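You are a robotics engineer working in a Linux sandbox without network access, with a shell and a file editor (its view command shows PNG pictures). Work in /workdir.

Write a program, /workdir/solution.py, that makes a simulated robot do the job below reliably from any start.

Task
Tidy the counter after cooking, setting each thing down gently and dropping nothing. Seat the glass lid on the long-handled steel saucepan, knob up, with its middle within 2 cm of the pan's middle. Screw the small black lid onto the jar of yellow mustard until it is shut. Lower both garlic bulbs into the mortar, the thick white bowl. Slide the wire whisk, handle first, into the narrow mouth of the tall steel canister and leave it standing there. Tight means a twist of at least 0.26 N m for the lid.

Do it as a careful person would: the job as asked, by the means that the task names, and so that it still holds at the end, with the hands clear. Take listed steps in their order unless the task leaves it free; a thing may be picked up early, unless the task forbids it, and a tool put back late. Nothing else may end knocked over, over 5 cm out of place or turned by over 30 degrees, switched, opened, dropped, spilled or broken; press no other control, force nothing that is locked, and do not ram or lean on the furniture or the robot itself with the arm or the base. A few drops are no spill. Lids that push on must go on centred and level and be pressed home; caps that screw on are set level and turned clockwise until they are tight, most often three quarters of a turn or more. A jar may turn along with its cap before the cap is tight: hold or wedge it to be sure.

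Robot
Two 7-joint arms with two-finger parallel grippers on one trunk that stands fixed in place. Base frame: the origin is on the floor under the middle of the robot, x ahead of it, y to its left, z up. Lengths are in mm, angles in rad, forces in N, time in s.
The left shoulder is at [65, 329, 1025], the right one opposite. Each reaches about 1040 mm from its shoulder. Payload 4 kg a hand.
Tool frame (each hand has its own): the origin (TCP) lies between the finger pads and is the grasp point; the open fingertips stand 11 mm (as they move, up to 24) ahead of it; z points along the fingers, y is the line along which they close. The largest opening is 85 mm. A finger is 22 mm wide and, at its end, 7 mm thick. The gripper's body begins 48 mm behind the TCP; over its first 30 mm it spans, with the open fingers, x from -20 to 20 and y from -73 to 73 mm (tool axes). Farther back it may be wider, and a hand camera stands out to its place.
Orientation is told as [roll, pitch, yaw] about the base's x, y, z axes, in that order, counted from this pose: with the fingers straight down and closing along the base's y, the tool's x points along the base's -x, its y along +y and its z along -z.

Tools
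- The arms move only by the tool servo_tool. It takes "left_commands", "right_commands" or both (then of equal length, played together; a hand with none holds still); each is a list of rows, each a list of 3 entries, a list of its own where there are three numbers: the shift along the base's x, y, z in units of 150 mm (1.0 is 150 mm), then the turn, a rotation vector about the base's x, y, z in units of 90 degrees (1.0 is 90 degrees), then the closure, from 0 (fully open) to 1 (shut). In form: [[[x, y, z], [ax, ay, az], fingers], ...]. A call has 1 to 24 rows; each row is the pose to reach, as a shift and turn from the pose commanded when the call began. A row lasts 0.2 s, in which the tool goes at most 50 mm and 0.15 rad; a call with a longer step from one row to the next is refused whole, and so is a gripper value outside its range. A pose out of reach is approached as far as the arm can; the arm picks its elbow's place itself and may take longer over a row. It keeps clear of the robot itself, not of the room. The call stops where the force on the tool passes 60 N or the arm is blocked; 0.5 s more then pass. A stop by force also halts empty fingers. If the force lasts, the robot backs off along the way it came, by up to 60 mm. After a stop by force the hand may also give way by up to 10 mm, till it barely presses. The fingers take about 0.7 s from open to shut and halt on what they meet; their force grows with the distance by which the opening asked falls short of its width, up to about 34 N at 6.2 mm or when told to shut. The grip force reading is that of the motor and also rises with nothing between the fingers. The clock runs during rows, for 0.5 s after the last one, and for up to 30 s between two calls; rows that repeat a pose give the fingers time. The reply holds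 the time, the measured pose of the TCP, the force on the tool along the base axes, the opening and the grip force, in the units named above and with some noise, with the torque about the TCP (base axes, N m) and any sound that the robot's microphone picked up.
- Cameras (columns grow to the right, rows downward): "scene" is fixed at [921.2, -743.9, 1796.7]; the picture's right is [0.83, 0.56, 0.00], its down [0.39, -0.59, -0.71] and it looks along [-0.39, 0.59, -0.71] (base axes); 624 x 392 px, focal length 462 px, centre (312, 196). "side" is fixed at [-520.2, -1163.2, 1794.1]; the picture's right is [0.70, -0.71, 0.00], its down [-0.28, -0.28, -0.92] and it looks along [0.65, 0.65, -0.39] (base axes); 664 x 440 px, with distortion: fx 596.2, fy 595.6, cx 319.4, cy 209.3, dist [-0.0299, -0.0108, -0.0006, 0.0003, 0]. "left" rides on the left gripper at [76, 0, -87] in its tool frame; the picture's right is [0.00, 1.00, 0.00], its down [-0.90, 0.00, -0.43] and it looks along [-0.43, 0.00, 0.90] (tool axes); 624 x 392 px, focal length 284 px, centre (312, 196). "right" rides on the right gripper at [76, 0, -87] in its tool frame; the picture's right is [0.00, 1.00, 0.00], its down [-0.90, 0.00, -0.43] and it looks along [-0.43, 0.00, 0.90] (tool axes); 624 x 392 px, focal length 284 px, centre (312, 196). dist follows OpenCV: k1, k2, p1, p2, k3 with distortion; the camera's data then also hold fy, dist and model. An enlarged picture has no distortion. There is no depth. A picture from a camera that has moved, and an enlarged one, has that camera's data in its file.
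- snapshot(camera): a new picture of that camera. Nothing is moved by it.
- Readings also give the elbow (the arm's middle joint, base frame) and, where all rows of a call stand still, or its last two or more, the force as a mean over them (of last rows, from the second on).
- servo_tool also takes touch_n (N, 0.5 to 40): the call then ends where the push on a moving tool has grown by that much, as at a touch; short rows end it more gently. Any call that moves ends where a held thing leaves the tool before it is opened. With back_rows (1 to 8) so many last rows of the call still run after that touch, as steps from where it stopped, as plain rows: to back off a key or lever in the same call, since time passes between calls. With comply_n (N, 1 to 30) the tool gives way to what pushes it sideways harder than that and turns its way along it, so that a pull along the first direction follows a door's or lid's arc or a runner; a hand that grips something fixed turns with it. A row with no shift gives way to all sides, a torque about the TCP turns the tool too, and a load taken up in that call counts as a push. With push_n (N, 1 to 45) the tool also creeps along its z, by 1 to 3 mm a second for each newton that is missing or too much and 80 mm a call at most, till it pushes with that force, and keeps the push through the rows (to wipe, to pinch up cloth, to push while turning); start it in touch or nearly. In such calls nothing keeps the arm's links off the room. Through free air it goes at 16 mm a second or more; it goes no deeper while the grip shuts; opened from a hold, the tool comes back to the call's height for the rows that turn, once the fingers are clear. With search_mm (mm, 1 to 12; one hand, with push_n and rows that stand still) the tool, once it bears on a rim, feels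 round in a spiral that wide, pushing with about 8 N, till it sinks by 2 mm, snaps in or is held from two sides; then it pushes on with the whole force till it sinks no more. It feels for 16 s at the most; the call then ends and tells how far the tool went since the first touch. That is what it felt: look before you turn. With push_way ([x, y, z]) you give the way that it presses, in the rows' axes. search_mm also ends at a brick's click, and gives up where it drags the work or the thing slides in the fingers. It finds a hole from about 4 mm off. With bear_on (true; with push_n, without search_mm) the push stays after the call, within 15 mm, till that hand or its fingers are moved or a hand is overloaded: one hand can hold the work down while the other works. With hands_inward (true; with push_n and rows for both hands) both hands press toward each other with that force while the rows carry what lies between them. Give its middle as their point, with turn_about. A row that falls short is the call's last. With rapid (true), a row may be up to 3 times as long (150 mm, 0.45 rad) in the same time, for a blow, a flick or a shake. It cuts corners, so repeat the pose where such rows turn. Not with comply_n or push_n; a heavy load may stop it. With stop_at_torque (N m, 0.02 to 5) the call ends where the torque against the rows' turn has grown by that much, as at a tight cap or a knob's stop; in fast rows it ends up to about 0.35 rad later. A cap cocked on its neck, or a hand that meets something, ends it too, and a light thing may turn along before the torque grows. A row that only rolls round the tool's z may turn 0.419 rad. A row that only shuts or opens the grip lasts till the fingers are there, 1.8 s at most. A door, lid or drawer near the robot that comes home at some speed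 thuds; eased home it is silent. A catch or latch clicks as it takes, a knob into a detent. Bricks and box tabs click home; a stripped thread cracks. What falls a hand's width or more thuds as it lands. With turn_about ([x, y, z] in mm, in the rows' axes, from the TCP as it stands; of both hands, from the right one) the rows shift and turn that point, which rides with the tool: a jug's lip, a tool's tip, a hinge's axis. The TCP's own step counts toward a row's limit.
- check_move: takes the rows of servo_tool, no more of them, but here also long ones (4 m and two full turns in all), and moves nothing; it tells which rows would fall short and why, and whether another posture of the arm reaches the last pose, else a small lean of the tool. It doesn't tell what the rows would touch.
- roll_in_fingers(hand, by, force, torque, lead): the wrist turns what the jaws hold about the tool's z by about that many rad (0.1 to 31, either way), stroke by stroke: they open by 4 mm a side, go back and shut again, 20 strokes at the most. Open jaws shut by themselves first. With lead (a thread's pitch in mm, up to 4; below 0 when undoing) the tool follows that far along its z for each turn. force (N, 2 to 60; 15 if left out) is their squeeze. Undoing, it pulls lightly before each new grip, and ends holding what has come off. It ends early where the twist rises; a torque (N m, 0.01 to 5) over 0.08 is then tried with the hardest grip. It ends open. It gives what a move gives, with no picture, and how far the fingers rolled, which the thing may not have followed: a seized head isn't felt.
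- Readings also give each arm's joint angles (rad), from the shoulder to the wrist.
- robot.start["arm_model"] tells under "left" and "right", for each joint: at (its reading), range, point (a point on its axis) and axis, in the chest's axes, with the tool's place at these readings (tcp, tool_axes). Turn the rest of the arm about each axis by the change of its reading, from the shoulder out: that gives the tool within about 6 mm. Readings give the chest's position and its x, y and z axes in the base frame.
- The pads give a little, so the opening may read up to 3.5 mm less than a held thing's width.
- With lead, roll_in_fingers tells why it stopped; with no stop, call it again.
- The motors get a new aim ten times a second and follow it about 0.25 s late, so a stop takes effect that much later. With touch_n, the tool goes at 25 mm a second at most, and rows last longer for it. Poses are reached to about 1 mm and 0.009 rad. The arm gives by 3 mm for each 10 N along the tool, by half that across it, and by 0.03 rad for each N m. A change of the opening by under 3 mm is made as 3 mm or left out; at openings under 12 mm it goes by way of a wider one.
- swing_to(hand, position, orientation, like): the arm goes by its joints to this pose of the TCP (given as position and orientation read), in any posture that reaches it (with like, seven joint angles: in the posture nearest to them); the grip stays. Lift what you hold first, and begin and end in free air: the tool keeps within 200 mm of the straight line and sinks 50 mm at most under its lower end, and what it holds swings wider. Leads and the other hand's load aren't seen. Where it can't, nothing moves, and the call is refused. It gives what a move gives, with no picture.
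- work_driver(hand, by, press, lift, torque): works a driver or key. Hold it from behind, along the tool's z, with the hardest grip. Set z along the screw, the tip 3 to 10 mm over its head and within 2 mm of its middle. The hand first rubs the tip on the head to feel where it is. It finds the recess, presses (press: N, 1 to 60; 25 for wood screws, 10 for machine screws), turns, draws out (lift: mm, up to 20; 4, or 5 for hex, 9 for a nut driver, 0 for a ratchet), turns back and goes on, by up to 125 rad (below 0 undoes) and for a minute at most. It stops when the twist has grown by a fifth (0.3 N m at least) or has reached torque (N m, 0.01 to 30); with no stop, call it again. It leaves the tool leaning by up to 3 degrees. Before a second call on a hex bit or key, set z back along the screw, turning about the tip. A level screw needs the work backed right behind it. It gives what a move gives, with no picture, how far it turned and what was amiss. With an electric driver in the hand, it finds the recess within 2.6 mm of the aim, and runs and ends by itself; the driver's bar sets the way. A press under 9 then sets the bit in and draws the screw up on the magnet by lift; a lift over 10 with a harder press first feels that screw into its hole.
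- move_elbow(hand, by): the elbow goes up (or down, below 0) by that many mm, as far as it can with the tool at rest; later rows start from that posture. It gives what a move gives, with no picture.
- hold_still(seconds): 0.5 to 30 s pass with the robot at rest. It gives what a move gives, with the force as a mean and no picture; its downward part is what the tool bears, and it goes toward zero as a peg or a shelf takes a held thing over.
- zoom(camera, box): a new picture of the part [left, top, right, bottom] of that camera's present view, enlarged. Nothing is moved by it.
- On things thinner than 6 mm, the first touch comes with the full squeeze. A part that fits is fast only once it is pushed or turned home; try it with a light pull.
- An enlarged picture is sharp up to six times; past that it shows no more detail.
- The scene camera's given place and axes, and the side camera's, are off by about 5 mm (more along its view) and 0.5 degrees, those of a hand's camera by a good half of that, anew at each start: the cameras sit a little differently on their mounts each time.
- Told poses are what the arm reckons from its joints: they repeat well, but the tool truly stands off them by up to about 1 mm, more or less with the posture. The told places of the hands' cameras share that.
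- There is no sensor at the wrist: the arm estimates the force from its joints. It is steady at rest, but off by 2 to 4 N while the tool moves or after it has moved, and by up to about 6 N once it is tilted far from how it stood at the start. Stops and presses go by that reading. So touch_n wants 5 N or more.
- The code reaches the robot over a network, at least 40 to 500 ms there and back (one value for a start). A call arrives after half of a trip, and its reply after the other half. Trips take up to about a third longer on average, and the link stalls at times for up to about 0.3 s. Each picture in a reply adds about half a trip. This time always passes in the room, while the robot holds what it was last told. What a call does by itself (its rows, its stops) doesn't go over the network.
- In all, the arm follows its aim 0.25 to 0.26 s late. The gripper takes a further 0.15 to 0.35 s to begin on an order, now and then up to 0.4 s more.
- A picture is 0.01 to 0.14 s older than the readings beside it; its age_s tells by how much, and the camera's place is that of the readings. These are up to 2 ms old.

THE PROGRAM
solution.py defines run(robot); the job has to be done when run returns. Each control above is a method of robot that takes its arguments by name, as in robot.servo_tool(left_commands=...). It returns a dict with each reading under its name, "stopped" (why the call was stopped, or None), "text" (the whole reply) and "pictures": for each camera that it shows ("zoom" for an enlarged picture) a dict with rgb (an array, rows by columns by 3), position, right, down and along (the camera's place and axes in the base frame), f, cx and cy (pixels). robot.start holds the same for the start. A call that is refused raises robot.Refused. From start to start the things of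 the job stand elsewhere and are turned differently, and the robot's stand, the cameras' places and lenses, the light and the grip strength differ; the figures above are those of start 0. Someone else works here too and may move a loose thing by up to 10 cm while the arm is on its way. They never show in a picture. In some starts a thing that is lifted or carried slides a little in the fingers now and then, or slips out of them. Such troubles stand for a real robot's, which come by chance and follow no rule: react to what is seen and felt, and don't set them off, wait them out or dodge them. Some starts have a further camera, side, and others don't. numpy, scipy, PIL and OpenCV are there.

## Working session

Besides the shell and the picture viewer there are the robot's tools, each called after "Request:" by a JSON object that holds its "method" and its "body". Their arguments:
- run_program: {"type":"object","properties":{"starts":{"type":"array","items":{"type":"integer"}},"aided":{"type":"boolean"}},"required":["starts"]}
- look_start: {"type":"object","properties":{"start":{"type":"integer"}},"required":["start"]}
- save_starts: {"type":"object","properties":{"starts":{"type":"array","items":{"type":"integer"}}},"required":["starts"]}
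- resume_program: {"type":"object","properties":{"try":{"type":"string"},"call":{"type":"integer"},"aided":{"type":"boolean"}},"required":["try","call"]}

Start 0 reads:
clock: 0.0
left_position: [373.7, 335.5, 1129.4]
left_orientation: [0.0, 0.0, 0.0]
left_wrist_force: [0.0, 0.0, 0.0]
left_torque: [0.0, 0.0, 0.0]
left_gripper_width: 85.2
left_grip_force: 0.1
left_joint angles: [1.808, -0.471, 1.23, 1.62, 0.445, 1.677, 2.576]
left_elbow: [112.9, 507.8, 1402.9]
right_position: [373.8, -335.9, 1129.5]
right_orientation: [0.0, -0.002, 0.0]
right_wrist_force: [0.0, 0.0, 0.0]
right_torque: [0.0, 0.0, 0.0]
right_gripper_width: 85.2
right_grip_force: 0.1
right_joint angles: [1.408, -0.129, 1.295, 1.621, 0.124, 1.555, 3.025]
right_elbow: [61.9, -378.9, 1443.1]
chest position: [-0.1, -0.2, 1024.9]
chest axes: [[1.0, 0.0, 0.0], [0.0, 1.0, 0.0], [0.0, 0.0, 1.0]]
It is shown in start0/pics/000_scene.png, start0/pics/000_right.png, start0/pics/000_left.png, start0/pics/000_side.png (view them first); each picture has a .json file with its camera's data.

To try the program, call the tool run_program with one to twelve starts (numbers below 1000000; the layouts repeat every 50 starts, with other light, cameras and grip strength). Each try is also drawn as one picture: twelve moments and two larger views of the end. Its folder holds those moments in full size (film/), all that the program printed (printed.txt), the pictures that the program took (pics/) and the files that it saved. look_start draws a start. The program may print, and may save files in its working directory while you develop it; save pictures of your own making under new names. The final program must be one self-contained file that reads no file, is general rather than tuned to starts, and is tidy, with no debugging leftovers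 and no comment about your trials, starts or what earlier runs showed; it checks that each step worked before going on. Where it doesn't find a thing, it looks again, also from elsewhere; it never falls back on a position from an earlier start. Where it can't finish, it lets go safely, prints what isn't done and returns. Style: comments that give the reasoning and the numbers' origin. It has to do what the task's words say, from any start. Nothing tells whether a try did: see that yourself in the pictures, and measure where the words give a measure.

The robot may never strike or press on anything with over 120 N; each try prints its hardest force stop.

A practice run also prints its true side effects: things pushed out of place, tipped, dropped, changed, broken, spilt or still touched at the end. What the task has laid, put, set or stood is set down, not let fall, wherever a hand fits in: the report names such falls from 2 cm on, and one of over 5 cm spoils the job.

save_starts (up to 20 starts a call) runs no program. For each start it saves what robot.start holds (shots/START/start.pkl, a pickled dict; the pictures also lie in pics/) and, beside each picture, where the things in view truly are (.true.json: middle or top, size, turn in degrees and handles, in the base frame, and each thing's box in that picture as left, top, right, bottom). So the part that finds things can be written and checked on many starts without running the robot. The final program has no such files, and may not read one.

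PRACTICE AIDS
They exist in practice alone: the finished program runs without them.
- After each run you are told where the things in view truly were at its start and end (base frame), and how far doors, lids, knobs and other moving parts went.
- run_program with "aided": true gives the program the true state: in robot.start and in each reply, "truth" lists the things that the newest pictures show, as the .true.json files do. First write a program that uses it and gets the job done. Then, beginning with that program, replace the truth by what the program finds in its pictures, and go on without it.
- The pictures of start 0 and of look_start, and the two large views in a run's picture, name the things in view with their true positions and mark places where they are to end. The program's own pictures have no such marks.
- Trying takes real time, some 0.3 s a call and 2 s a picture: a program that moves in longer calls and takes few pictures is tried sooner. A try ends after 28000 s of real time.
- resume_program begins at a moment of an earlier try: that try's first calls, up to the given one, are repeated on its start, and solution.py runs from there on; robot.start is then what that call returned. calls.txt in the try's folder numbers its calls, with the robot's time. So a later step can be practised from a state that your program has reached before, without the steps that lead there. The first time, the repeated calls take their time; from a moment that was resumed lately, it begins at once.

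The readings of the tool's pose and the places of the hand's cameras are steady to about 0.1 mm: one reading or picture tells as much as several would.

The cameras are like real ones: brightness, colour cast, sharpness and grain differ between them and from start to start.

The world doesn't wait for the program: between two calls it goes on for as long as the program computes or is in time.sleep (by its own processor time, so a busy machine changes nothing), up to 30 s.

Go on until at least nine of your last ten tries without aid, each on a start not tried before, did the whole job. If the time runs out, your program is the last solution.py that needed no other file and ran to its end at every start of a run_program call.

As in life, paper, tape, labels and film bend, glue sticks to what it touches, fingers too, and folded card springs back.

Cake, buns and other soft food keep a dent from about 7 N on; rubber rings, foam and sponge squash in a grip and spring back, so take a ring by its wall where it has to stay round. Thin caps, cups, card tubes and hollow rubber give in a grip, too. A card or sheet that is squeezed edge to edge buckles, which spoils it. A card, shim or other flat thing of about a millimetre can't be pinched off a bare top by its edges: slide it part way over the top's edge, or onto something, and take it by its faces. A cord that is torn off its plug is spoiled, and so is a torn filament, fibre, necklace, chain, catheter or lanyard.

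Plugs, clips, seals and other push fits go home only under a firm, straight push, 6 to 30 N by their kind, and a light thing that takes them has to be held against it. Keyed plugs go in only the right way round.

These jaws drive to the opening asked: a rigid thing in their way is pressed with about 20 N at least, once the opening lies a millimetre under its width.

```bash
cd /workdir && ls -laR . | head -50 && cat start0/pics/*.json | head -150; nproc; free -g; python3 -c "import numpy, scipy, cv2, PIL; print(numpy.__version__, scipy.__version__, cv2.__version__, PIL.__version__)"; python3 --version; pip list 2>/dev/null
```

```text
.:
total 16
drwxr-xr-x  4 agent agent 4096 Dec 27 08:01 .
drwxr-xr-x 22 root  root  4096 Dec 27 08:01 ..
drwxr-xr-x  2 agent agent 4096 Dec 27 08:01 pics
drwxr-xr-x  3 agent agent 4096 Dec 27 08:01 start0

./pics:
total 8
drwxr-xr-x 2 agent agent 4096 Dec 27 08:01 .
drwxr-xr-x 4 agent agent 4096 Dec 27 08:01 ..

./start0:
total 12
drwxr-xr-x 3 agent agent 4096 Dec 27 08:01 .
drwxr-xr-x 4 agent agent 4096 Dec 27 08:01 ..
drwxr-xr-x 2 agent agent 4096 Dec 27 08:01 pics

./start0/pics:
total 1452
drwxr-xr-x 2 agent agent   4096 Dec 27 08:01 .
drwxr-xr-x 3 agent agent   4096 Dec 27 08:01 ..
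-rw-r--r-- 1 agent agent    194 Jan  1  1970 000_left.json
-rw-r--r-- 1 agent agent 335133 Jan  1  1970 000_left.png
-rw-r--r-- 1 agent agent    193 Jan  1  1970 000_right.json
-rw-r--r-- 1 agent agent 318444 Jan  1  1970 000_right.png
-rw-r--r-- 1 agent agent    194 Jan  1  1970 000_scene.json
-rw-r--r-- 1 agent agent 399369 Jan  1  1970 000_scene.png
-rw-r--r-- 1 agent agent    278 Jan  1  1970 000_side.json
-rw-r--r-- 1 agent agent 404320 Jan  1  1970 000_side.png
{"position": [297.8, 334.6, 1217.1], "right": [-0.0001, 1.0, 0.0008], "down": [0.9029, -0.0002, 0.4299], "along": [0.4299, 0.0009, -0.9029], "f": 283.7, "cx": 312.0, "cy": 196.0, "age_s": 0.041}{"position": [298.1, -335.0, 1214.6], "right": [0.0011, 1.0, 0.0016], "down": [0.9028, -0.0017, 0.4302], "along": [0.4302, 0.001, -0.9028], "f": 283.7, "cx": 312.0, "cy": 196.0, "age_s": 0.053}{"position": [921.2, -743.9, 1796.7], "right": [0.8318, 0.555, 0.0], "down": [0.3934, -0.5896, -0.7054], "along": [-0.3915, 0.5868, -0.7088], "f": 462.4, "cx": 312.0, "cy": 196.0, "age_s": 0.07}{"position": [-520.2, -1163.2, 1794.1], "right": [0.702, -0.7122, 0.0], "down": [-0.2798, -0.2758, -0.9196], "along": [0.6549, 0.6455, -0.3929], "f": 596.2, "cx": 319.4, "cy": 209.3, "fy": 595.6, "dist": [-0.0299, -0.0108, -0.0006, 0.0003, 0], "model": "radial", "age_s": 0.041}2
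               total        used        free      shared  buff/cache   available
Mem:               3           0           3           0           0           3
Swap:              0           0           0
2.3.5 1.16.1 4.12.0 12.3.0
Python 3.13.15
```

View /workdir/start0/pics/000_scene.png

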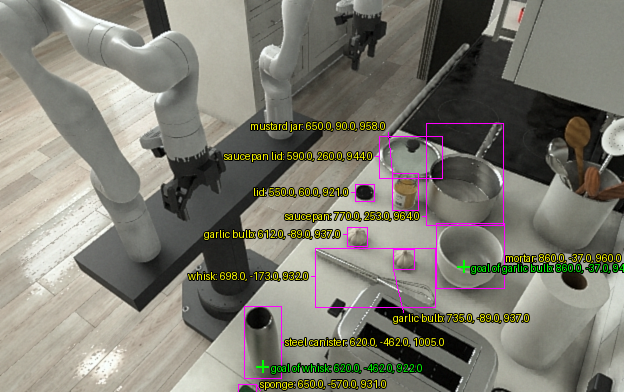

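View /workdir/start0/pics/000_right.png

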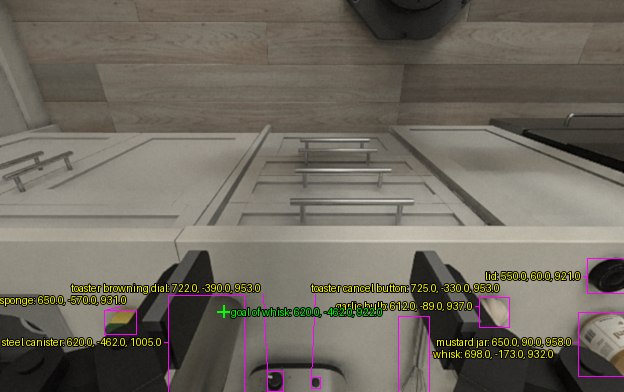

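View /workdir/start0/pics/000_left.png

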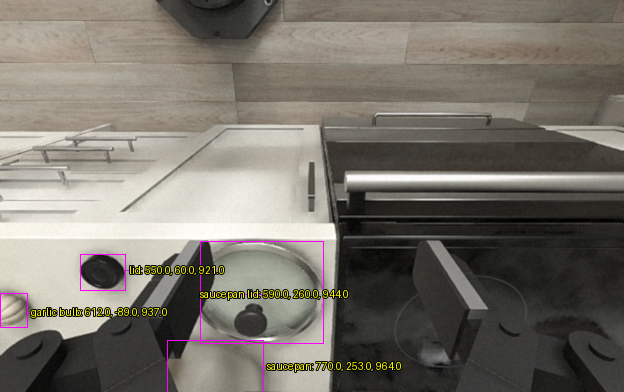

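View /workdir/start0/pics/000_side.png

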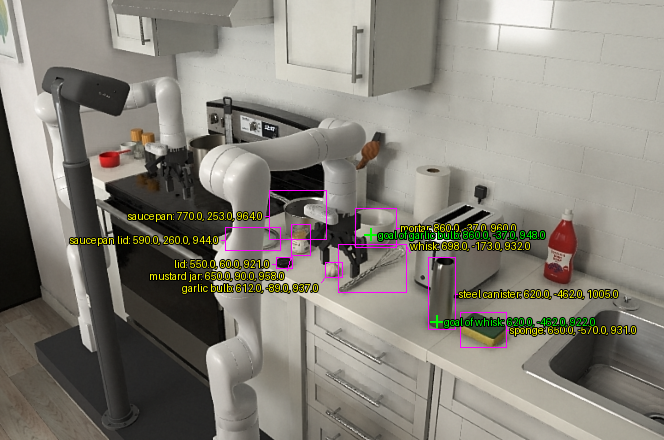

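Request:
{"method": "save_starts", "body": {"starts": [0,1,2,3,4,5,6,7,8,9,10,11,12,13,14,15,16,17,18,19]}}

```text
shots/0: start.pkl, pics/000_scene.true.json, pics/000_right.true.json, pics/000_left.true.json, pics/000_side.true.json
shots/1: start.pkl, pics/000_scene.true.json, pics/000_right.true.json, pics/000_left.true.json, pics/000_side.true.json
shots/2: start.pkl, pics/000_scene.true.json, pics/000_right.true.json, pics/000_left.true.json, pics/000_side.true.json
shots/3: start.pkl, pics/000_scene.true.json, pics/000_right.true.json, pics/000_left.true.json, pics/000_side.true.json
shots/4: start.pkl, pics/000_scene.true.json, pics/000_right.true.json, pics/000_left.true.json, pics/000_side.true.json
shots/5: start.pkl, pics/000_scene.true.json, pics/000_right.true.json, pics/000_left.true.json, pics/000_side.true.json
shots/6: start.pkl, pics/000_scene.true.json, pics/000_right.true.json, pics/000_left.true.json, pics/000_side.true.json
shots/7: start.pkl, pics/000_scene.true.json, pics/000_right.true.json, pics/000_left.true.json, pics/000_side.true.json
shots/8: start.pkl, pics/000_scene.true.json, pics/000_right.true.json, pics/000_left.true.json, pics/000_side.true.json
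shots/9: start.pkl, pics/000_scene.true.json, pics/000_right.true.json, pics/000_left.true.json, pics/000_side.true.json
shots/10: start.pkl, pics/000_scene.true.json, pics/000_right.true.json, pics/000_left.true.json, pics/000_side.true.json
shots/11: start.pkl, pics/000_scene.true.json, pics/000_right.true.json, pics/000_left.true.json, pics/000_side.true.json
shots/12: start.pkl, pics/000_scene.true.json, pics/000_right.true.json, pics/000_left.true.json, pics/000_side.true.json
shots/13: start.pkl, pics/000_scene.true.json, pics/000_right.true.json, pics/000_left.true.json, pics/000_side.true.json
shots/14: start.pkl, pics/000_scene.true.json, pics/000_right.true.json, pics/000_left.true.json, pics/000_side.true.json
shots/15: start.pkl, pics/000_scene.true.json, pics/000_right.true.json, pics/000_left.true.json, pics/000_side.true.json
shots/16: start.pkl, pics/000_scene.true.json, pics/000_right.true.json, pics/000_left.true.json, pics/000_side.true.json
shots/17: start.pkl, pics/000_scene.true.json, pics/000_right.true.json, pics/000_left.true.json, pics/000_side.true.json
shots/18: start.pkl, pics/000_scene.true.json, pics/000_right.true.json, pics/000_left.true.json, pics/000_side.true.json
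shots/19: start.pkl, pics/000_scene.true.json, pics/000_right.true.json, pics/000_left.true.json, pics/000_side.true.json
```

```bash
cd /workdir && ls shots/0 shots/0/pics && cat shots/0/pics/000_scene.true.json && python3 -c "
import pickle,pprint
s=pickle.load(open('shots/0/start.pkl','rb'))
for k,v in s.items():
    if k=='pictures':
        for c,p in v.items(): print(c,{a:(b.shape if a=='rgb' else b) for a,b in p.items()})
    else: print(k); pprint.pprint(v,width=200)
"
```

```text
shots/0:
pics
start.pkl

shots/0/pics:
000_left.json
000_left.png
000_left.true.json
000_right.json
000_right.png
000_right.true.json
000_scene.json
000_scene.png
000_scene.true.json
000_side.json
000_side.png
000_side.true.json
{"time_s": 0.0, "things": [{"name": "saucepan lid", "centre": [590.0, 260.0, 944.0], "size": [180.0, 180.0, 58.0], "yaw": -90.0, "tilt": 0, "foot_top_z": [915.0, 973.0], "handles": [[590.0, 260.0, 967.0]], "box": [379, 136, 442, 178]}, {"name": "saucepan", "centre": [770.0, 253.0, 964.0], "size": [344.0, 178.0, 97.0], "yaw": 90.0, "tilt": 0, "foot_top_z": [915.0, 1012.0], "handles": [[770.0, 363.0, 1000.0]], "box": [426, 123, 503, 225]}, {"name": "mustard jar", "centre": [650.0, 90.0, 958.0], "size": [60.0, 60.0, 86.0], "yaw": -90.0, "tilt": 0, "foot_top_z": [915.0, 1001.0], "box": [392, 173, 418, 210]}, {"name": "garlic bulb", "centre": [612.0, -89.0, 937.0], "size": [47.0, 48.0, 44.0], "yaw": 70.0, "tilt": 0, "foot_top_z": [915.0, 959.0], "box": [347, 227, 367, 246]}, {"name": "mortar", "centre": [860.0, -37.0, 960.0], "size": [140.0, 136.0, 91.0], "yaw": 80.0, "tilt": 0, "foot_top_z": [915.0, 1006.0], "box": [436, 223, 504, 288]}, {"name": "garlic bulb", "centre": [735.0, -89.0, 937.0], "size": [48.0, 48.0, 44.0], "yaw": -164.0, "tilt": 3, "foot_top_z": [913.0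, 960.0], "box": [393, 249, 414, 269]}, {"name": "whisk", "centre": [698.0, -173.0, 932.0], "size": [54.0, 54.0, 294.0], "yaw": 101.0, "tilt": 86, "foot_top_z": [887.0, 978.0], "box": [315, 248, 435, 307]}, {"name": "steel canister", "centre": [620.0, -462.0, 1005.0], "size": [58.0, 58.0, 180.0], "yaw": -55.0, "tilt": 0, "foot_top_z": [915.0, 1095.0], "box": [244, 306, 281, 378]}, {"name": "lid", "centre": [550.0, 60.0, 921.0], "size": [51.0, 51.0, 13.0], "yaw": -90.0, "tilt": 0, "foot_top_z": [915.0, 928.0], "box": [355, 184, 374, 201]}, {"name": "toaster cancel button", "centre": [725.0, -330.0, 953.0], "handles": [[723.0, -330.0, 953.0]], "moves": "slides", "axis": [1.0, 0.0, 0.0], "now": -0.0, "shut_open": [0.0, 2.0]}, {"name": "toaster browning dial", "centre": [722.0, -390.0, 953.0], "handles": [[721.0, -390.0, 953.0]], "moves": "turns", "axis": [1.0, 0.0, 0.0], "pivot": [728.0, -390.0, 953.0], "now": 100.0, "shut_open": [0.0, 250.0]}, {"name": "sponge", "centre": [650.0, -570.0, 931.0], "corners": [[680.0, -615.0, 918.0], [680.0, -525.0, 918.0], [620.0, -525.0, 918.0], [620.0, -615.0, 944.0]], "top_z": 947.0, "box": [238, 384, 256, 392]}]}stopped
None
text
('clock: 0.0\n'
 'left_position: [373.7, 335.5, 1129.4]\n'
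 'left_orientation: [0.0, 0.0, 0.0]\n'
 'left_wrist_force: [0.0, 0.0, 0.0]\n'
 'left_torque: [0.0, 0.0, 0.0]\n'
 'left_gripper_width: 85.2\n'
 'left_grip_force: 0.1\n'
 'left_joint angles: [1.808, -0.471, 1.23, 1.62, 0.445, 1.677, 2.576]\n'
 'left_elbow: [112.9, 507.8, 1402.9]\n'
 'right_position: [373.8, -335.9, 1129.5]\n'
 'right_orientation: [0.0, -0.002, 0.0]\n'
 'right_wrist_force: [0.0, 0.0, 0.0]\n'
 'right_torque: [0.0, 0.0, 0.0]\n'
 'right_gripper_width: 85.2\n'
 'right_grip_force: 0.1\n'
 'right_joint angles: [1.408, -0.129, 1.295, 1.621, 0.124, 1.555, 3.025]\n'
 'right_elbow: [61.9, -378.9, 1443.1]\n'
 'chest position: [-0.1, -0.2, 1024.9]\n'
 'chest axes: [[1.0, 0.0, 0.0], [0.0, 1.0, 0.0], [0.0, 0.0, 1.0]]')
clock
0.0
left_position
[373.7, 335.5, 1129.4]
left_orientation
[0.0, 0.0, 0.0]
left_wrist_force
[0.0, 0.0, 0.0]
left_torque
[0.0, 0.0, 0.0]
left_gripper_width
85.2
left_grip_force
0.1
left_joint angles
[1.808, -0.471, 1.23, 1.62, 0.445, 1.677, 2.576]
left_elbow
[112.9, 507.8, 1402.9]
right_position
[373.8, -335.9, 1129.5]
right_orientation
[0.0, -0.002, 0.0]
right_wrist_force
[0.0, 0.0, 0.0]
right_torque
[0.0, 0.0, 0.0]
right_gripper_width
85.2
right_grip_force
0.1
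right_joint angles
[1.408, -0.129, 1.295, 1.621, 0.124, 1.555, 3.025]
right_elbow
[61.9, -378.9, 1443.1]
chest position
[-0.1, -0.2, 1024.9]
chest axes
[[1.0, 0.0, 0.0], [0.0, 1.0, 0.0], [0.0, 0.0, 1.0]]
scene {'position': array([ 921.2, -743.9, 1796.7]), 'right': array([0.8318, 0.555 , 0.    ]), 'down': array([ 0.3934, -0.5896, -0.7054]), 'along': array([-0.3915,  0.5868, -0.7088]), 'f': 462.4, 'cx': 312.0, 'cy': 196.0, 'age_s': 0.07, 'rgb': (392, 624, 3)}
right {'position': array([ 298.1, -335. , 1214.6]), 'right': array([0.0011, 1.    , 0.0016]), 'down': array([ 0.9028, -0.0017,  0.4302]), 'along': array([ 0.4302,  0.001 , -0.9028]), 'f': 283.7, 'cx': 312.0, 'cy': 196.0, 'age_s': 0.053, 'rgb': (392, 624, 3)}
left {'position': array([ 297.8,  334.6, 1217.1]), 'right': array([-1.e-04,  1.e+00,  8.e-04]), 'down': array([ 9.029e-01, -2.000e-04,  4.299e-01]), 'along': array([ 4.299e-01,  9.000e-04, -9.029e-01]), 'f': 283.7, 'cx': 312.0, 'cy': 196.0, 'age_s': 0.041, 'rgb': (392, 624, 3)}
side {'position': array([ -520.2, -1163.2,  1794.1]), 'right': array([ 0.702 , -0.7122,  0.    ]), 'down': array([-0.2798, -0.2758, -0.9196]), 'along': array([ 0.6549,  0.6455, -0.3929]), 'f': 596.2, 'cx': 319.4, 'cy': 209.3, 'fy': 595.6, 'dist': array([-0.0299, -0.0108, -0.0006,  0.0003,  0.    ]), 'model': 'radial', 'age_s': 0.041, 'rgb': (440, 664, 3)}
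arm_model
{'left': {'at': [1.80851, -0.47037, 1.23011, 1.62054, 0.44436, 1.67709, 2.57593],
          'axis': [[0.0, 0.0, -1.0], [0.9719, -0.2354, 0.0], [0.1067, 0.4405, 0.8914], [0.5225, 0.7379, -0.4272], [0.8396, -0.5326, 0.107], [0.5356, 0.8444, 0.0002], [0.0009, -0.0003, -1.0]],
          'point': [[60.0, 330.0, -128.4], [65.2, 328.7, 0.0], [93.9, 419.9, 187.5], [113.0, 507.9, 377.8], [284.7, 392.2, 402.8], [373.5, 335.6, 414.1], [373.5, 335.4, 246.7]],
          'range': [[-3.05433, 3.05433], [-2.19911, 2.19911], [-3.05433, 3.05433], [0.03491, 2.53073], [-3.05433, 3.05433], [-2.04204, 2.04204], [-3.05433, 3.05433]],
          'slides': [False, False, False, False, False, False, False],
          'tcp': [373.7, 335.4, 104.6],
          'tool_axes': [[-1.0, -0.0004, -0.0009], [-0.0004, 1.0, -0.0003], [0.0009, -0.0003, -1.0]]},
 'right': {'at': [1.409, -0.12915, 1.29591, 1.62141, 0.12427, 1.55439, 3.02396],
           'axis': [[0.0, 0.0, 1.0], [-0.9869, 0.1612, 0.0], [0.0208, 0.1271, -0.9917], [-0.1141, 0.9857, 0.1239], [-0.993, -0.1169, 0.0152], [-0.1169, 0.9931, 0.0], [-0.0012, -0.0001, 1.0]],
           'point': [[60.0, -330.0, -128.4], [65.3, -330.9, 0.0], [67.2, -358.6, 208.6], [62.1, -379.1, 418.0], [268.4, -348.4, 415.7], [373.6, -335.9, 414.0], [373.7, -335.7, 246.6]],
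           'range': [[-3.05433, 3.05433], [-2.19911, 2.19911], [-3.05433, 3.05433], [0.03491, 2.53073], [-3.05433, 3.05433], [-2.04204, 2.04204], [-3.05433, 3.05433]],
           'slides': [False, False, False, False, False, False, False],
           'tcp': [373.9, -335.7, 104.5],
           'tool_axes': [[-1.0, 0.0005, -0.0012], [0.0005, 1.0, 0.0001], [0.0012, 0.0001, -1.0]]}}
```

```bash
cd /workdir && mkdir -p dev && cat > dev/tab.py <<'E'
import json,glob,sys,pickle
for s in range(50):
    try: st=pickle.load(open(f'shots/{s}/start.pkl','rb'))
    except: continue
    th={}
    for f in sorted(glob.glob(f'shots/{s}/pics/*.true.json')):
        for t in json.load(open(f))['things']:
            th[(t['name'],tuple(t['centre']))]=t
    print('---',s,list(st['pictures']),st['pictures']['scene']['position'],st['pictures']['scene']['f'],st['left_position'],st['right_position'], st['chest position'])
    for k in sorted(th):
        t=th[k]
        if 'toaster' in k[0] and 'cancel' not in k[0]: continue
        print('   ',k[0].ljust(16),t['centre'],t.get('size'),t.get('yaw'),t.get('tilt'),t.get('foot_top_z'),t.get('handles',''))
E
python3 dev/tab.py
```

```text
--- 0 ['scene', 'right', 'left', 'side'] [ 921.2 -743.9 1796.7] 462.4 [373.7, 335.5, 1129.4] [373.8, -335.9, 1129.5] [-0.1, -0.2, 1024.9]
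    garlic bulb      [612.0, -89.0, 937.0] [47.0, 48.0, 44.0] 70.0 0 [915.0, 959.0] 
    garlic bulb      [735.0, -89.0, 937.0] [48.0, 48.0, 44.0] -164.0 3 [913.0, 960.0] 
    lid              [550.0, 60.0, 921.0] [51.0, 51.0, 13.0] -90.0 0 [915.0, 928.0] 
    mortar           [860.0, -37.0, 960.0] [140.0, 136.0, 91.0] 80.0 0 [915.0, 1006.0] 
    mustard jar      [650.0, 90.0, 958.0] [60.0, 60.0, 86.0] -90.0 0 [915.0, 1001.0] 
    saucepan         [770.0, 253.0, 964.0] [344.0, 178.0, 97.0] 90.0 0 [915.0, 1012.0] [[770.0, 363.0, 1000.0]]
    saucepan lid     [590.0, 260.0, 944.0] [180.0, 180.0, 58.0] -90.0 0 [915.0, 973.0] [[590.0, 260.0, 967.0]]
    sponge           [650.0, -570.0, 931.0] None None None None 
    steel canister   [620.0, -462.0, 1005.0] [58.0, 58.0, 180.0] -55.0 0 [915.0, 1095.0] 
    toaster cancel button [725.0, -330.0, 953.0] None None None None [[723.0, -330.0, 953.0]]
    whisk            [698.0, -173.0, 932.0] [54.0, 54.0, 294.0] 101.0 86 [887.0, 978.0] 
--- 1 ['scene', 'right', 'left', 'side'] [ 209.9  684.9 1753.3] 385.8 [373.8, 335.7, 1129.3] [373.4, -335.3, 1129.5] [0.1, 0.1, 1024.7]
    garlic bulb      [616.0, 22.0, 937.0] [47.0, 48.0, 44.0] -66.0 0 [915.0, 959.0] 
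    garlic bulb      [732.0, -50.0, 937.0] [48.0, 48.0, 44.0] -77.0 3 [913.0, 960.0] 
    lid              [600.0, 110.0, 921.0] [51.0, 51.0, 13.0] -90.0 0 [915.0, 928.0] 
    mortar           [920.0, 27.0, 960.0] [140.0, 136.0, 91.0] 15.0 0 [915.0, 1006.0] 
    mustard jar      [700.0, 140.0, 958.0] [60.0, 60.0, 86.0] -90.0 0 [915.0, 1001.0] 
    saucepan         [820.0, 303.0, 964.0] [344.0, 178.0, 97.0] 90.0 0 [915.0, 1012.0] [[820.0, 413.0, 1000.0]]
    saucepan lid     [640.0, 310.0, 944.0] [180.0, 180.0, 58.0] -90.0 0 [915.0, 973.0] [[640.0, 310.0, 967.0]]
    sponge           [700.0, -520.0, 931.0] None None None None 
    steel canister   [651.0, -390.0, 1005.0] [58.0, 58.0, 180.0] -106.0 0 [915.0, 1095.0] 
    whisk            [748.0, -123.0, 932.0] [54.0, 54.0, 294.0] 101.0 86 [887.0, 978.0] 
--- 2 ['scene', 'right', 'left', 'side'] [ 959.  -628.8 1838. ] 471.0 [373.5, 335.3, 1129.2] [373.3, -335.4, 1129.5] [0.0, -0.1, 1024.8]
    garlic bulb      [595.0, -97.0, 937.0] [47.0, 48.0, 44.0] 175.0 0 [915.0, 959.0] 
    garlic bulb      [635.0, 4.0, 937.0] [48.0, 48.0, 44.0] -81.0 3 [913.0, 960.0] 
    lid              [550.0, 60.0, 921.0] [51.0, 51.0, 13.0] -90.0 0 [915.0, 928.0] 
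    mortar           [799.0, -46.0, 960.0] [140.0, 136.0, 91.0] 68.0 0 [915.0, 1006.0] 
    mustard jar      [626.0, 91.0, 958.0] [60.0, 60.0, 86.0] -95.0 0 [915.0, 1001.0] 
    saucepan         [770.0, 253.0, 964.0] [344.0, 178.0, 97.0] 90.0 0 [915.0, 1012.0] [[770.0, 363.0, 1000.0]]
    saucepan lid     [590.0, 260.0, 944.0] [180.0, 180.0, 58.0] -90.0 0 [915.0, 973.0] [[590.0, 260.0, 967.0]]
    sponge           [650.0, -570.0, 931.0] None None None None 
    steel canister   [524.0, -402.0, 1005.0] [58.0, 58.0, 180.0] 81.0 0 [915.0, 1095.0] 
    toaster cancel button [725.0, -330.0, 953.0] None None None None [[723.0, -330.0, 953.0]]
    whisk            [698.0, -173.0, 932.0] [54.0, 54.0, 294.0] 101.0 86 [887.0, 978.0] 
--- 3 ['scene', 'right', 'left', 'side'] [ 853.  -612.3 1928.6] 479.9 [373.7, 335.3, 1129.4] [373.5, -335.9, 1129.3] [-0.1, -0.0, 1024.7]
    garlic bulb      [596.0, 26.0, 937.0] [47.0, 48.0, 44.0] -25.0 0 [915.0, 959.0] 
    garlic bulb      [675.0, 15.0, 937.0] [48.0, 48.0, 44.0] 121.0 3 [913.0, 960.0] 
    lid              [550.0, 110.0, 921.0] [51.0, 51.0, 13.0] -90.0 0 [915.0, 928.0] 
    mortar           [854.0, 13.0, 960.0] [140.0, 136.0, 91.0] -114.0 0 [915.0, 1006.0] 
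    mustard jar      [625.0, 113.0, 958.0] [60.0, 60.0, 86.0] 169.0 0 [915.0, 1001.0] 
    saucepan         [770.0, 303.0, 964.0] [344.0, 178.0, 97.0] 90.0 0 [915.0, 1012.0] [[770.0, 413.0, 1000.0]]
    saucepan lid     [590.0, 310.0, 944.0] [180.0, 180.0, 58.0] -90.0 0 [915.0, 973.0] [[590.0, 310.0, 967.0]]
    sponge           [650.0, -520.0, 931.0] None None None None 
    steel canister   [567.0, -384.0, 1005.0] [58.0, 58.0, 180.0] 26.0 0 [915.0, 1095.0] 
    whisk            [698.0, -123.0, 932.0] [54.0, 54.0, 294.0] 101.0 86 [887.0, 978.0] 
--- 4 ['scene', 'right', 'left', 'side'] [ 796.6 -746.  1672.1] 525.3 [374.0, 335.0, 1129.1] [373.8, -335.2, 1129.4] [0.2, 0.1, 1024.8]
    garlic bulb      [524.0, 58.0, 937.0] [48.0, 48.0, 44.0] 177.0 3 [913.0, 960.0] 
    garlic bulb      [592.0, 7.0, 937.0] [47.0, 48.0, 44.0] -173.0 0 [915.0, 959.0] 
    lid              [550.0, 160.0, 921.0] [51.0, 51.0, 13.0] -90.0 0 [915.0, 928.0] 
    mortar           [846.0, 54.0, 960.0] [140.0, 136.0, 91.0] 160.0 0 [915.0, 1006.0] 
    mustard jar      [667.0, 58.0, 958.0] [60.0, 60.0, 86.0] 100.0 0 [915.0, 1001.0] 
    saucepan         [770.0, 353.0, 964.0] [344.0, 178.0, 97.0] 90.0 0 [915.0, 1012.0] [[770.0, 463.0, 1000.0]]
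    saucepan lid     [590.0, 360.0, 944.0] [180.0, 180.0, 58.0] -90.0 0 [915.0, 973.0] [[590.0, 360.0, 967.0]]
    sponge           [650.0, -470.0, 931.0] None None None None 
    steel canister   [605.0, -299.0, 1005.0] [58.0, 58.0, 180.0] -101.0 0 [915.0, 1095.0] 
    toaster cancel button [725.0, -230.0, 953.0] None None None None [[723.0, -230.0, 953.0]]
    whisk            [698.0, -73.0, 932.0] [54.0, 54.0, 294.0] 101.0 86 [887.0, 978.0] 
--- 5 ['scene', 'right', 'left', 'side'] [ 766.6 -513.3 1822.2] 450.3 [374.0, 335.7, 1129.1] [372.9, -335.6, 1128.9] [-0.0, 0.0, 1024.9]
    garlic bulb      [476.0, -55.0, 937.0] [47.0, 48.0, 44.0] -144.0 0 [915.0, 959.0] 
    garlic bulb      [586.0, 86.0, 937.0] [48.0, 48.0, 44.0] 125.0 3 [913.0, 960.0] 
    lid              [500.0, 110.0, 921.0] [51.0, 51.0, 13.0] -90.0 0 [915.0, 928.0] 
    mortar           [786.0, 16.0, 960.0] [140.0, 136.0, 91.0] 140.0 0 [915.0, 1006.0] 
    mustard jar      [622.0, -51.0, 958.0] [60.0, 60.0, 86.0] -94.0 0 [915.0, 1001.0] 
    saucepan         [720.0, 303.0, 964.0] [344.0, 178.0, 97.0] 90.0 0 [915.0, 1012.0] [[720.0, 413.0, 1000.0]]
    saucepan lid     [540.0, 310.0, 944.0] [180.0, 180.0, 58.0] -90.0 0 [915.0, 973.0] [[540.0, 310.0, 967.0]]
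    sponge           [600.0, -520.0, 931.0] None None None None 
    steel canister   [555.0, -216.0, 1005.0] [58.0, 58.0, 180.0] 49.0 0 [915.0, 1095.0] 
    toaster cancel button [675.0, -280.0, 953.0] None None None None [[673.0, -280.0, 953.0]]
    whisk            [648.0, -123.0, 932.0] [54.0, 54.0, 294.0] 101.0 86 [887.0, 978.0] 
--- 6 ['scene', 'right', 'left', 'side'] [ 439.5 -563.2 1956. ] 418.2 [373.4, 335.3, 1129.3] [373.3, -335.7, 1129.4] [0.0, 0.1, 1024.7]
    garlic bulb      [722.0, 20.0, 937.0] [48.0, 48.0, 44.0] -4.0 3 [913.0, 960.0] 
    garlic bulb      [724.0, -93.0, 937.0] [47.0, 48.0, 44.0] 63.0 0 [915.0, 959.0] 
    lid              [600.0, 60.0, 921.0] [51.0, 51.0, 13.0] -90.0 0 [915.0, 928.0] 
    mortar           [914.0, -42.0, 960.0] [140.0, 136.0, 91.0] -93.0 0 [915.0, 1006.0] 
    mustard jar      [592.0, -34.0, 958.0] [60.0, 60.0, 86.0] 49.0 0 [915.0, 1001.0] 
    saucepan         [820.0, 253.0, 964.0] [344.0, 178.0, 97.0] 90.0 0 [915.0, 1012.0] [[820.0, 363.0, 1000.0]]
    saucepan lid     [640.0, 260.0, 944.0] [180.0, 180.0, 58.0] -90.0 0 [915.0, 973.0] [[640.0, 260.0, 967.0]]
    sponge           [700.0, -570.0, 931.0] None None None None 
    steel canister   [666.0, -459.0, 1005.0] [58.0, 58.0, 180.0] 147.0 0 [915.0, 1095.0] 
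    whisk            [748.0, -173.0, 932.0] [54.0, 54.0, 294.0] 101.0 86 [887.0, 978.0] 
--- 7 ['scene', 'right', 'left', 'side'] [ 190.9  623.4 1840.4] 377.9 [374.3, 335.8, 1129.5] [373.4, -335.6, 1129.2] [0.1, 0.1, 1025.0]
    garlic bulb      [612.0, -149.0, 937.0] [47.0, 48.0, 44.0] 5.0 0 [915.0, 959.0] 
    garlic bulb      [712.0, -8.0, 937.0] [48.0, 48.0, 44.0] -32.0 3 [913.0, 960.0] 
    lid              [600.0, 160.0, 921.0] [51.0, 51.0, 13.0] -90.0 0 [915.0, 928.0] 
    mortar           [922.0, 58.0, 960.0] [140.0, 136.0, 91.0] 170.0 0 [915.0, 1006.0] 
    mustard jar      [700.0, 190.0, 958.0] [60.0, 60.0, 86.0] -90.0 0 [915.0, 1001.0] 
    saucepan         [820.0, 353.0, 964.0] [344.0, 178.0, 97.0] 90.0 0 [915.0, 1012.0] [[820.0, 463.0, 1000.0]]
    saucepan lid     [640.0, 360.0, 944.0] [180.0, 180.0, 58.0] -90.0 0 [915.0, 973.0] [[640.0, 360.0, 967.0]]
    sponge           [700.0, -470.0, 931.0] None None None None 
    steel canister   [657.0, -285.0, 1005.0] [58.0, 58.0, 180.0] -112.0 0 [915.0, 1095.0] 
    whisk            [748.0, -73.0, 932.0] [54.0, 54.0, 294.0] 101.0 86 [887.0, 978.0] 
--- 8 ['scene', 'right', 'left', 'side'] [ 606.5 -740.1 1757.1] 489.7 [374.1, 335.8, 1129.4] [373.6, -335.3, 1129.4] [0.0, 0.0, 1024.8]
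    garlic bulb      [613.0, -59.0, 937.0] [47.0, 48.0, 44.0] -86.0 0 [915.0, 959.0] 
    garlic bulb      [738.0, -22.0, 937.0] [48.0, 48.0, 44.0] -41.0 3 [913.0, 960.0] 
    lid              [600.0, 110.0, 921.0] [51.0, 51.0, 13.0] -90.0 0 [915.0, 928.0] 
    mortar           [914.0, 13.0, 960.0] [140.0, 136.0, 91.0] -60.0 0 [915.0, 1006.0] 
    mustard jar      [687.0, 67.0, 958.0] [60.0, 60.0, 86.0] 66.0 0 [915.0, 1001.0] 
    saucepan         [820.0, 303.0, 964.0] [344.0, 178.0, 97.0] 90.0 0 [915.0, 1012.0] [[820.0, 413.0, 1000.0]]
    saucepan lid     [640.0, 310.0, 944.0] [180.0, 180.0, 58.0] -90.0 0 [915.0, 973.0] [[640.0, 310.0, 967.0]]
    sponge           [700.0, -520.0, 931.0] None None None None 
    steel canister   [583.0, -309.0, 1005.0] [58.0, 58.0, 180.0] -78.0 0 [915.0, 1095.0] 
    whisk            [748.0, -123.0, 932.0] [54.0, 54.0, 294.0] 101.0 86 [887.0, 978.0] 
--- 9 ['scene', 'right', 'left', 'side'] [ 307.9  639.3 1971.3] 362.7 [373.5, 335.4, 1129.3] [373.4, -335.6, 1129.1] [-0.0, -0.0, 1024.8]
    garlic bulb      [628.0, -159.0, 937.0] [48.0, 48.0, 44.0] -51.0 3 [913.0, 960.0] 
    garlic bulb      [638.0, 94.0, 937.0] [47.0, 48.0, 44.0] 162.0 0 [915.0, 959.0] 
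    lid              [500.0, 160.0, 921.0] [51.0, 51.0, 13.0] -90.0 0 [915.0, 928.0] 
    mortar           [816.0, 82.0, 960.0] [140.0, 136.0, 91.0] -90.0 0 [915.0, 1006.0] 
    mustard jar      [628.0, 2.0, 958.0] [60.0, 60.0, 86.0] 152.0 0 [915.0, 1001.0] 
    saucepan         [720.0, 353.0, 964.0] [344.0, 178.0, 97.0] 90.0 0 [915.0, 1012.0] [[720.0, 463.0, 1000.0]]
    saucepan lid     [540.0, 360.0, 944.0] [180.0, 180.0, 58.0] -90.0 0 [915.0, 973.0] [[540.0, 360.0, 967.0]]
    sponge           [600.0, -470.0, 931.0] None None None None 
    steel canister   [515.0, -320.0, 1005.0] [58.0, 58.0, 180.0] -29.0 0 [915.0, 1095.0] 
    toaster cancel button [675.0, -230.0, 953.0] None None None None [[673.0, -230.0, 953.0]]
    whisk            [648.0, -73.0, 932.0] [54.0, 54.0, 294.0] 101.0 86 [887.0, 978.0] 
--- 10 ['scene', 'right', 'left', 'side'] [  869.  -1103.   1939.9] 538.5 [373.8, 335.9, 1129.4] [373.7, -335.9, 1129.3] [0.0, -0.0, 1024.6]
    garlic bulb      [641.0, -61.0, 937.0] [47.0, 48.0, 44.0] -100.0 0 [915.0, 959.0] 
    garlic bulb      [747.0, 68.0, 937.0] [48.0, 48.0, 44.0] -11.0 3 [913.0, 960.0] 
    lid              [600.0, 110.0, 921.0] [51.0, 51.0, 13.0] -90.0 0 [915.0, 928.0] 
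    mortar           [927.0, 4.0, 960.0] [140.0, 136.0, 91.0] -20.0 0 [915.0, 1006.0] 
    mustard jar      [666.0, 12.0, 958.0] [60.0, 60.0, 86.0] 179.0 0 [915.0, 1001.0] 
    saucepan         [820.0, 303.0, 964.0] [344.0, 178.0, 97.0] 90.0 0 [915.0, 1012.0] [[820.0, 413.0, 1000.0]]
    saucepan lid     [640.0, 310.0, 944.0] [180.0, 180.0, 58.0] -90.0 0 [915.0, 973.0] [[640.0, 310.0, 967.0]]
    sponge           [700.0, -520.0, 931.0] None None None None 
    steel canister   [651.0, -424.0, 1005.0] [58.0, 58.0, 180.0] -169.0 0 [915.0, 1095.0] 
    whisk            [748.0, -123.0, 932.0] [54.0, 54.0, 294.0] 101.0 86 [887.0, 978.0] 
--- 11 ['scene', 'right', 'left', 'side'] [ 311.5  879.7 2130.2] 460.5 [374.1, 335.0, 1129.4] [373.5, -336.1, 1129.3] [-0.1, -0.0, 1024.7]
    garlic bulb      [588.0, -32.0, 937.0] [47.0, 48.0, 44.0] -163.0 0 [915.0, 959.0] 
    garlic bulb      [663.0, -201.0, 937.0] [48.0, 48.0, 44.0] 23.0 3 [913.0, 960.0] 
    lid              [550.0, 110.0, 921.0] [51.0, 51.0, 13.0] -90.0 0 [915.0, 928.0] 
    mortar           [834.0, -2.0, 960.0] [140.0, 136.0, 91.0] -90.0 0 [915.0, 1006.0] 
    mustard jar      [690.0, 34.0, 958.0] [60.0, 60.0, 86.0] -142.0 0 [915.0, 1001.0] 
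    saucepan         [770.0, 303.0, 964.0] [344.0, 178.0, 97.0] 90.0 0 [915.0, 1012.0] [[770.0, 413.0, 1000.0]]
    saucepan lid     [590.0, 310.0, 944.0] [180.0, 180.0, 58.0] -90.0 0 [915.0, 973.0] [[590.0, 310.0, 967.0]]
    sponge           [650.0, -520.0, 931.0] None None None None 
    steel canister   [618.0, -395.0, 1005.0] [58.0, 58.0, 180.0] 31.0 0 [915.0, 1095.0] 
    toaster cancel button [725.0, -280.0, 953.0] None None None None [[723.0, -280.0, 953.0]]
    whisk            [698.0, -123.0, 932.0] [54.0, 54.0, 294.0] 101.0 86 [887.0, 978.0] 
--- 12 ['scene', 'right', 'left', 'side'] [ 171.1 -453.5 1854.5] 522.5 [373.6, 335.2, 1129.4] [373.5, -335.6, 1129.4] [-0.0, -0.1, 1024.7]
    garlic bulb      [568.0, -14.0, 937.0] [48.0, 48.0, 44.0] 128.0 3 [913.0, 960.0] 
    garlic bulb      [672.0, -46.0, 937.0] [47.0, 48.0, 44.0] 156.0 0 [915.0, 959.0] 
    lid              [550.0, 110.0, 921.0] [51.0, 51.0, 13.0] -90.0 0 [915.0, 928.0] 
    mortar           [868.0, 14.0, 960.0] [140.0, 136.0, 91.0] 176.0 0 [915.0, 1006.0] 
    mustard jar      [650.0, 140.0, 958.0] [60.0, 60.0, 86.0] -90.0 0 [915.0, 1001.0] 
    saucepan         [770.0, 303.0, 964.0] [344.0, 178.0, 97.0] 90.0 0 [915.0, 1012.0] [[770.0, 413.0, 1000.0]]
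    saucepan lid     [590.0, 310.0, 944.0] [180.0, 180.0, 58.0] -90.0 0 [915.0, 973.0] [[590.0, 310.0, 967.0]]
    sponge           [650.0, -520.0, 931.0] None None None None 
    steel canister   [666.0, -366.0, 1005.0] [58.0, 58.0, 180.0] -98.0 0 [915.0, 1095.0] 
    toaster cancel button [725.0, -280.0, 953.0] None None None None [[723.0, -280.0, 953.0]]
    whisk            [698.0, -123.0, 932.0] [54.0, 54.0, 294.0] 101.0 86 [887.0, 978.0] 
--- 13 ['scene', 'right', 'left', 'side'] [ 894.7 -617.  1837.7] 510.7 [374.5, 335.7, 1129.7] [373.3, -334.5, 1129.6] [-0.0, 0.1, 1024.8]
    garlic bulb      [474.0, 14.0, 937.0] [48.0, 48.0, 44.0] 169.0 3 [913.0, 960.0] 
    garlic bulb      [563.0, -45.0, 937.0] [47.0, 48.0, 44.0] 38.0 0 [915.0, 959.0] 
    lid              [500.0, 110.0, 921.0] [51.0, 51.0, 13.0] -90.0 0 [915.0, 928.0] 
    mortar           [804.0, -9.0, 960.0] [140.0, 136.0, 91.0] 1.0 0 [915.0, 1006.0] 
    mustard jar      [623.0, 75.0, 958.0] [60.0, 60.0, 86.0] -92.0 0 [915.0, 1001.0] 
    saucepan         [720.0, 303.0, 964.0] [344.0, 178.0, 97.0] 90.0 0 [915.0, 1012.0] [[720.0, 413.0, 1000.0]]
    saucepan lid     [540.0, 310.0, 944.0] [180.0, 180.0, 58.0] -90.0 0 [915.0, 973.0] [[540.0, 310.0, 967.0]]
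    sponge           [600.0, -520.0, 931.0] None None None None 
    steel canister   [481.0, -342.0, 1005.0] [58.0, 58.0, 180.0] 104.0 0 [915.0, 1095.0] 
    toaster cancel button [675.0, -280.0, 953.0] None None None None [[673.0, -280.0, 953.0]]
    whisk            [648.0, -123.0, 932.0] [54.0, 54.0, 294.0] 101.0 86 [887.0, 978.0] 
--- 14 ['scene', 'right', 'left', 'side'] [ 323.7 -751.6 1744.7] 465.3 [374.0, 335.4, 1128.8] [373.6, -336.1, 1128.9] [0.1, 0.1, 1024.7]
    garlic bulb      [640.0, -290.0, 937.0] [47.0, 48.0, 44.0] 146.0 0 [915.0, 959.0] 
    garlic bulb      [665.0, -37.0, 937.0] [48.0, 48.0, 44.0] -152.0 3 [913.0, 960.0] 
    lid              [550.0, 60.0, 921.0] [51.0, 51.0, 13.0] -90.0 0 [915.0, 928.0] 
    mortar           [881.0, -54.0, 960.0] [140.0, 136.0, 91.0] 82.0 0 [915.0, 1006.0] 
    mustard jar      [621.0, 58.0, 958.0] [60.0, 60.0, 86.0] 0.0 0 [915.0, 1001.0] 
    saucepan         [770.0, 253.0, 964.0] [344.0, 178.0, 97.0] 90.0 0 [915.0, 1012.0] [[770.0, 363.0, 1000.0]]
    saucepan lid     [572.0, 260.0, 944.0] [180.0, 180.0, 58.0] -1.0 0 [915.0, 973.0] [[572.0, 260.0, 967.0]]
    sponge           [650.0, -570.0, 931.0] None None None None 
    steel canister   [563.0, -407.0, 1005.0] [58.0, 58.0, 180.0] 41.0 0 [915.0, 1095.0] 
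    toaster cancel button [725.0, -330.0, 953.0] None None None None [[723.0, -330.0, 953.0]]
    whisk            [698.0, -173.0, 932.0] [54.0, 54.0, 294.0] 101.0 86 [887.0, 978.0] 
--- 15 ['scene', 'right', 'left', 'side'] [ 374.7  683.1 1885.3] 357.7 [373.8, 335.9, 1129.2] [373.3, -335.4, 1129.0] [0.0, -0.1, 1024.8]
    garlic bulb      [585.0, 18.0, 937.0] [47.0, 48.0, 44.0] 81.0 0 [915.0, 959.0] 
    garlic bulb      [672.0, 4.0, 937.0] [48.0, 48.0, 44.0] -24.0 3 [913.0, 960.0] 
    lid              [550.0, 110.0, 921.0] [51.0, 51.0, 13.0] -90.0 0 [915.0, 928.0] 
    mortar           [854.0, 15.0, 960.0] [140.0, 136.0, 91.0] 163.0 0 [915.0, 1006.0] 
    mustard jar      [650.0, 140.0, 958.0] [60.0, 60.0, 86.0] -90.0 0 [915.0, 1001.0] 
    saucepan         [770.0, 303.0, 964.0] [344.0, 178.0, 97.0] 90.0 0 [915.0, 1012.0] [[770.0, 413.0, 1000.0]]
    saucepan lid     [590.0, 310.0, 944.0] [180.0, 180.0, 58.0] -90.0 0 [915.0, 973.0] [[590.0, 310.0, 967.0]]
    sponge           [650.0, -520.0, 931.0] None None None None 
    steel canister   [573.0, -286.0, 1005.0] [58.0, 58.0, 180.0] 93.0 0 [915.0, 1095.0] 
    whisk            [698.0, -123.0, 932.0] [54.0, 54.0, 294.0] 101.0 86 [887.0, 978.0] 
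--- 16 ['scene', 'right', 'left', 'side'] [ 817.8 -605.4 1771.8] 538.5 [373.6, 335.5, 1129.4] [373.3, -335.6, 1129.1] [-0.0, -0.0, 1024.7]
    garlic bulb      [580.0, 171.0, 937.0] [48.0, 48.0, 44.0] -70.0 3 [913.0, 960.0] 
    garlic bulb      [636.0, -14.0, 937.0] [47.0, 48.0, 44.0] -7.0 0 [915.0, 959.0] 
    lid              [500.0, 110.0, 921.0] [51.0, 51.0, 13.0] -90.0 0 [915.0, 928.0] 
    mortar           [821.0, 34.0, 960.0] [140.0, 136.0, 91.0] 95.0 0 [915.0, 1006.0] 
    mustard jar      [697.0, 62.0, 958.0] [60.0, 60.0, 86.0] 175.0 0 [915.0, 1001.0] 
    saucepan         [720.0, 303.0, 964.0] [344.0, 178.0, 97.0] 90.0 0 [915.0, 1012.0] [[720.0, 413.0, 1000.0]]
    saucepan lid     [540.0, 310.0, 944.0] [180.0, 180.0, 58.0] -90.0 0 [915.0, 973.0] [[540.0, 310.0, 967.0]]
    sponge           [600.0, -520.0, 931.0] None None None None 
    steel canister   [525.0, -219.0, 1005.0] [58.0, 58.0, 180.0] 79.0 0 [915.0, 1095.0] 
    toaster cancel button [675.0, -280.0, 953.0] None None None None [[673.0, -280.0, 953.0]]
    whisk            [648.0, -123.0, 932.0] [54.0, 54.0, 294.0] 101.0 86 [887.0, 978.0] 
--- 17 ['scene', 'right', 'left', 'side'] [ 172.5 -866.1 2021.7] 538.5 [373.9, 335.6, 1129.5] [373.7, -334.5, 1129.3] [-0.1, -0.1, 1024.7]
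    garlic bulb      [611.0, -6.0, 937.0] [47.0, 48.0, 44.0] -120.0 0 [915.0, 959.0] 
    garlic bulb      [686.0, 94.0, 937.0] [48.0, 48.0, 44.0] -110.0 3 [913.0, 960.0] 
    lid              [600.0, 160.0, 921.0] [51.0, 51.0, 13.0] -90.0 0 [915.0, 928.0] 
    mortar           [896.0, 68.0, 960.0] [140.0, 136.0, 91.0] -161.0 0 [915.0, 1006.0] 
    mustard jar      [692.0, -2.0, 958.0] [60.0, 60.0, 86.0] -84.0 0 [915.0, 1001.0] 
    saucepan         [820.0, 353.0, 964.0] [344.0, 178.0, 97.0] 90.0 0 [915.0, 1012.0] [[820.0, 463.0, 1000.0]]
    saucepan lid     [621.0, 357.0, 944.0] [180.0, 180.0, 58.0] -95.0 0 [915.0, 973.0] [[621.0, 357.0, 967.0]]
    sponge           [700.0, -470.0, 931.0] None None None None 
    steel canister   [668.0, -371.0, 1005.0] [58.0, 58.0, 180.0] -22.0 0 [915.0, 1095.0] 
    whisk            [748.0, -73.0, 932.0] [54.0, 54.0, 294.0] 101.0 86 [887.0, 978.0] 
--- 18 ['scene', 'right', 'left', 'side'] [  12.9 -516.  1741.4] 538.5 [373.1, 335.2, 1129.3] [373.8, -335.4, 1129.4] [-0.1, -0.0, 1024.8]
    garlic bulb      [480.0, -40.0, 937.0] [48.0, 48.0, 44.0] 84.0 3 [913.0, 960.0] 
    garlic bulb      [591.0, -51.0, 937.0] [47.0, 48.0, 44.0] 99.0 0 [915.0, 959.0] 
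    lid              [500.0, 110.0, 921.0] [51.0, 51.0, 13.0] -90.0 0 [915.0, 928.0] 
    mortar           [743.0, -8.0, 960.0] [140.0, 136.0, 91.0] 78.0 0 [915.0, 1006.0] 
    mustard jar      [600.0, 140.0, 958.0] [60.0, 60.0, 86.0] -90.0 0 [915.0, 1001.0] 
    saucepan         [720.0, 303.0, 964.0] [344.0, 178.0, 97.0] 90.0 0 [915.0, 1012.0] [[720.0, 413.0, 1000.0]]
    saucepan lid     [540.0, 310.0, 944.0] [180.0, 180.0, 58.0] -90.0 0 [915.0, 973.0] [[540.0, 310.0, 967.0]]
    sponge           [600.0, -520.0, 931.0] None None None None 
    steel canister   [545.0, -341.0, 1005.0] [58.0, 58.0, 180.0] -88.0 0 [915.0, 1095.0] 
    toaster cancel button [675.0, -280.0, 953.0] None None None None [[673.0, -280.0, 953.0]]
    whisk            [648.0, -123.0, 932.0] [54.0, 54.0, 294.0] 101.0 86 [887.0, 978.0] 
--- 19 ['scene', 'right', 'left', 'side'] [ 423.1 -585.7 1904.3] 420.5 [373.1, 335.6, 1128.9] [373.8, -335.0, 1128.8] [-0.1, -0.0, 1025.0]
    garlic bulb      [473.0, -52.0, 937.0] [48.0, 48.0, 44.0] -25.0 3 [913.0, 960.0] 
    garlic bulb      [552.0, -56.0, 937.0] [47.0, 48.0, 44.0] -40.0 0 [915.0, 959.0] 
    lid              [500.0, 110.0, 921.0] [51.0, 51.0, 13.0] -90.0 0 [915.0, 928.0] 
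    mortar           [719.0, 14.0, 960.0] [140.0, 136.0, 91.0] -77.0 0 [915.0, 1006.0] 
    mustard jar      [600.0, 140.0, 958.0] [60.0, 60.0, 86.0] -90.0 0 [915.0, 1001.0] 
    saucepan         [720.0, 303.0, 964.0] [344.0, 178.0, 97.0] 90.0 0 [915.0, 1012.0] [[720.0, 413.0, 1000.0]]
    saucepan lid     [540.0, 310.0, 944.0] [180.0, 180.0, 58.0] -90.0 0 [915.0, 973.0] [[540.0, 310.0, 967.0]]
    sponge           [600.0, -520.0, 931.0] None None None None 
    steel canister   [579.0, -379.0, 1005.0] [58.0, 58.0, 180.0] 161.0 0 [915.0, 1095.0] 
    toaster cancel button [675.0, -280.0, 953.0] None None None None [[673.0, -280.0, 953.0]]
    whisk            [648.0, -123.0, 932.0] [54.0, 54.0, 294.0] 101.0 86 [887.0, 978.0] 
```

```bash
cd /workdir && cat > dev/mont.py <<'E'
import sys,cv2,numpy as np
out=sys.argv[1]; cols=int(sys.argv[2]); fs=sys.argv[3:]
ims=[cv2.imread(f) for f in fs]
h=max(i.shape[0] for i in ims); w=max(i.shape[1] for i in ims)
rows=(len(ims)+cols-1)//cols
M=np.zeros((rows*h,cols*w,3),np.uint8)
for k,i in enumerate(ims):
    r,c=divmod(k,cols); M[r*h:r*h+i.shape[0],c*w:c*w+i.shape[1]]=i
    cv2.putText(M,fs[k][-28:],(c*w+4,r*h+14),0,0.45,(0,255,255),1)
cv2.imwrite(out,M)
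E
python3 dev/mont.py /tmp/m1.png 3 shots/{1,2,3,4,5,6,7,8,9}/pics/000_scene.png
```

```text
(no output)
```

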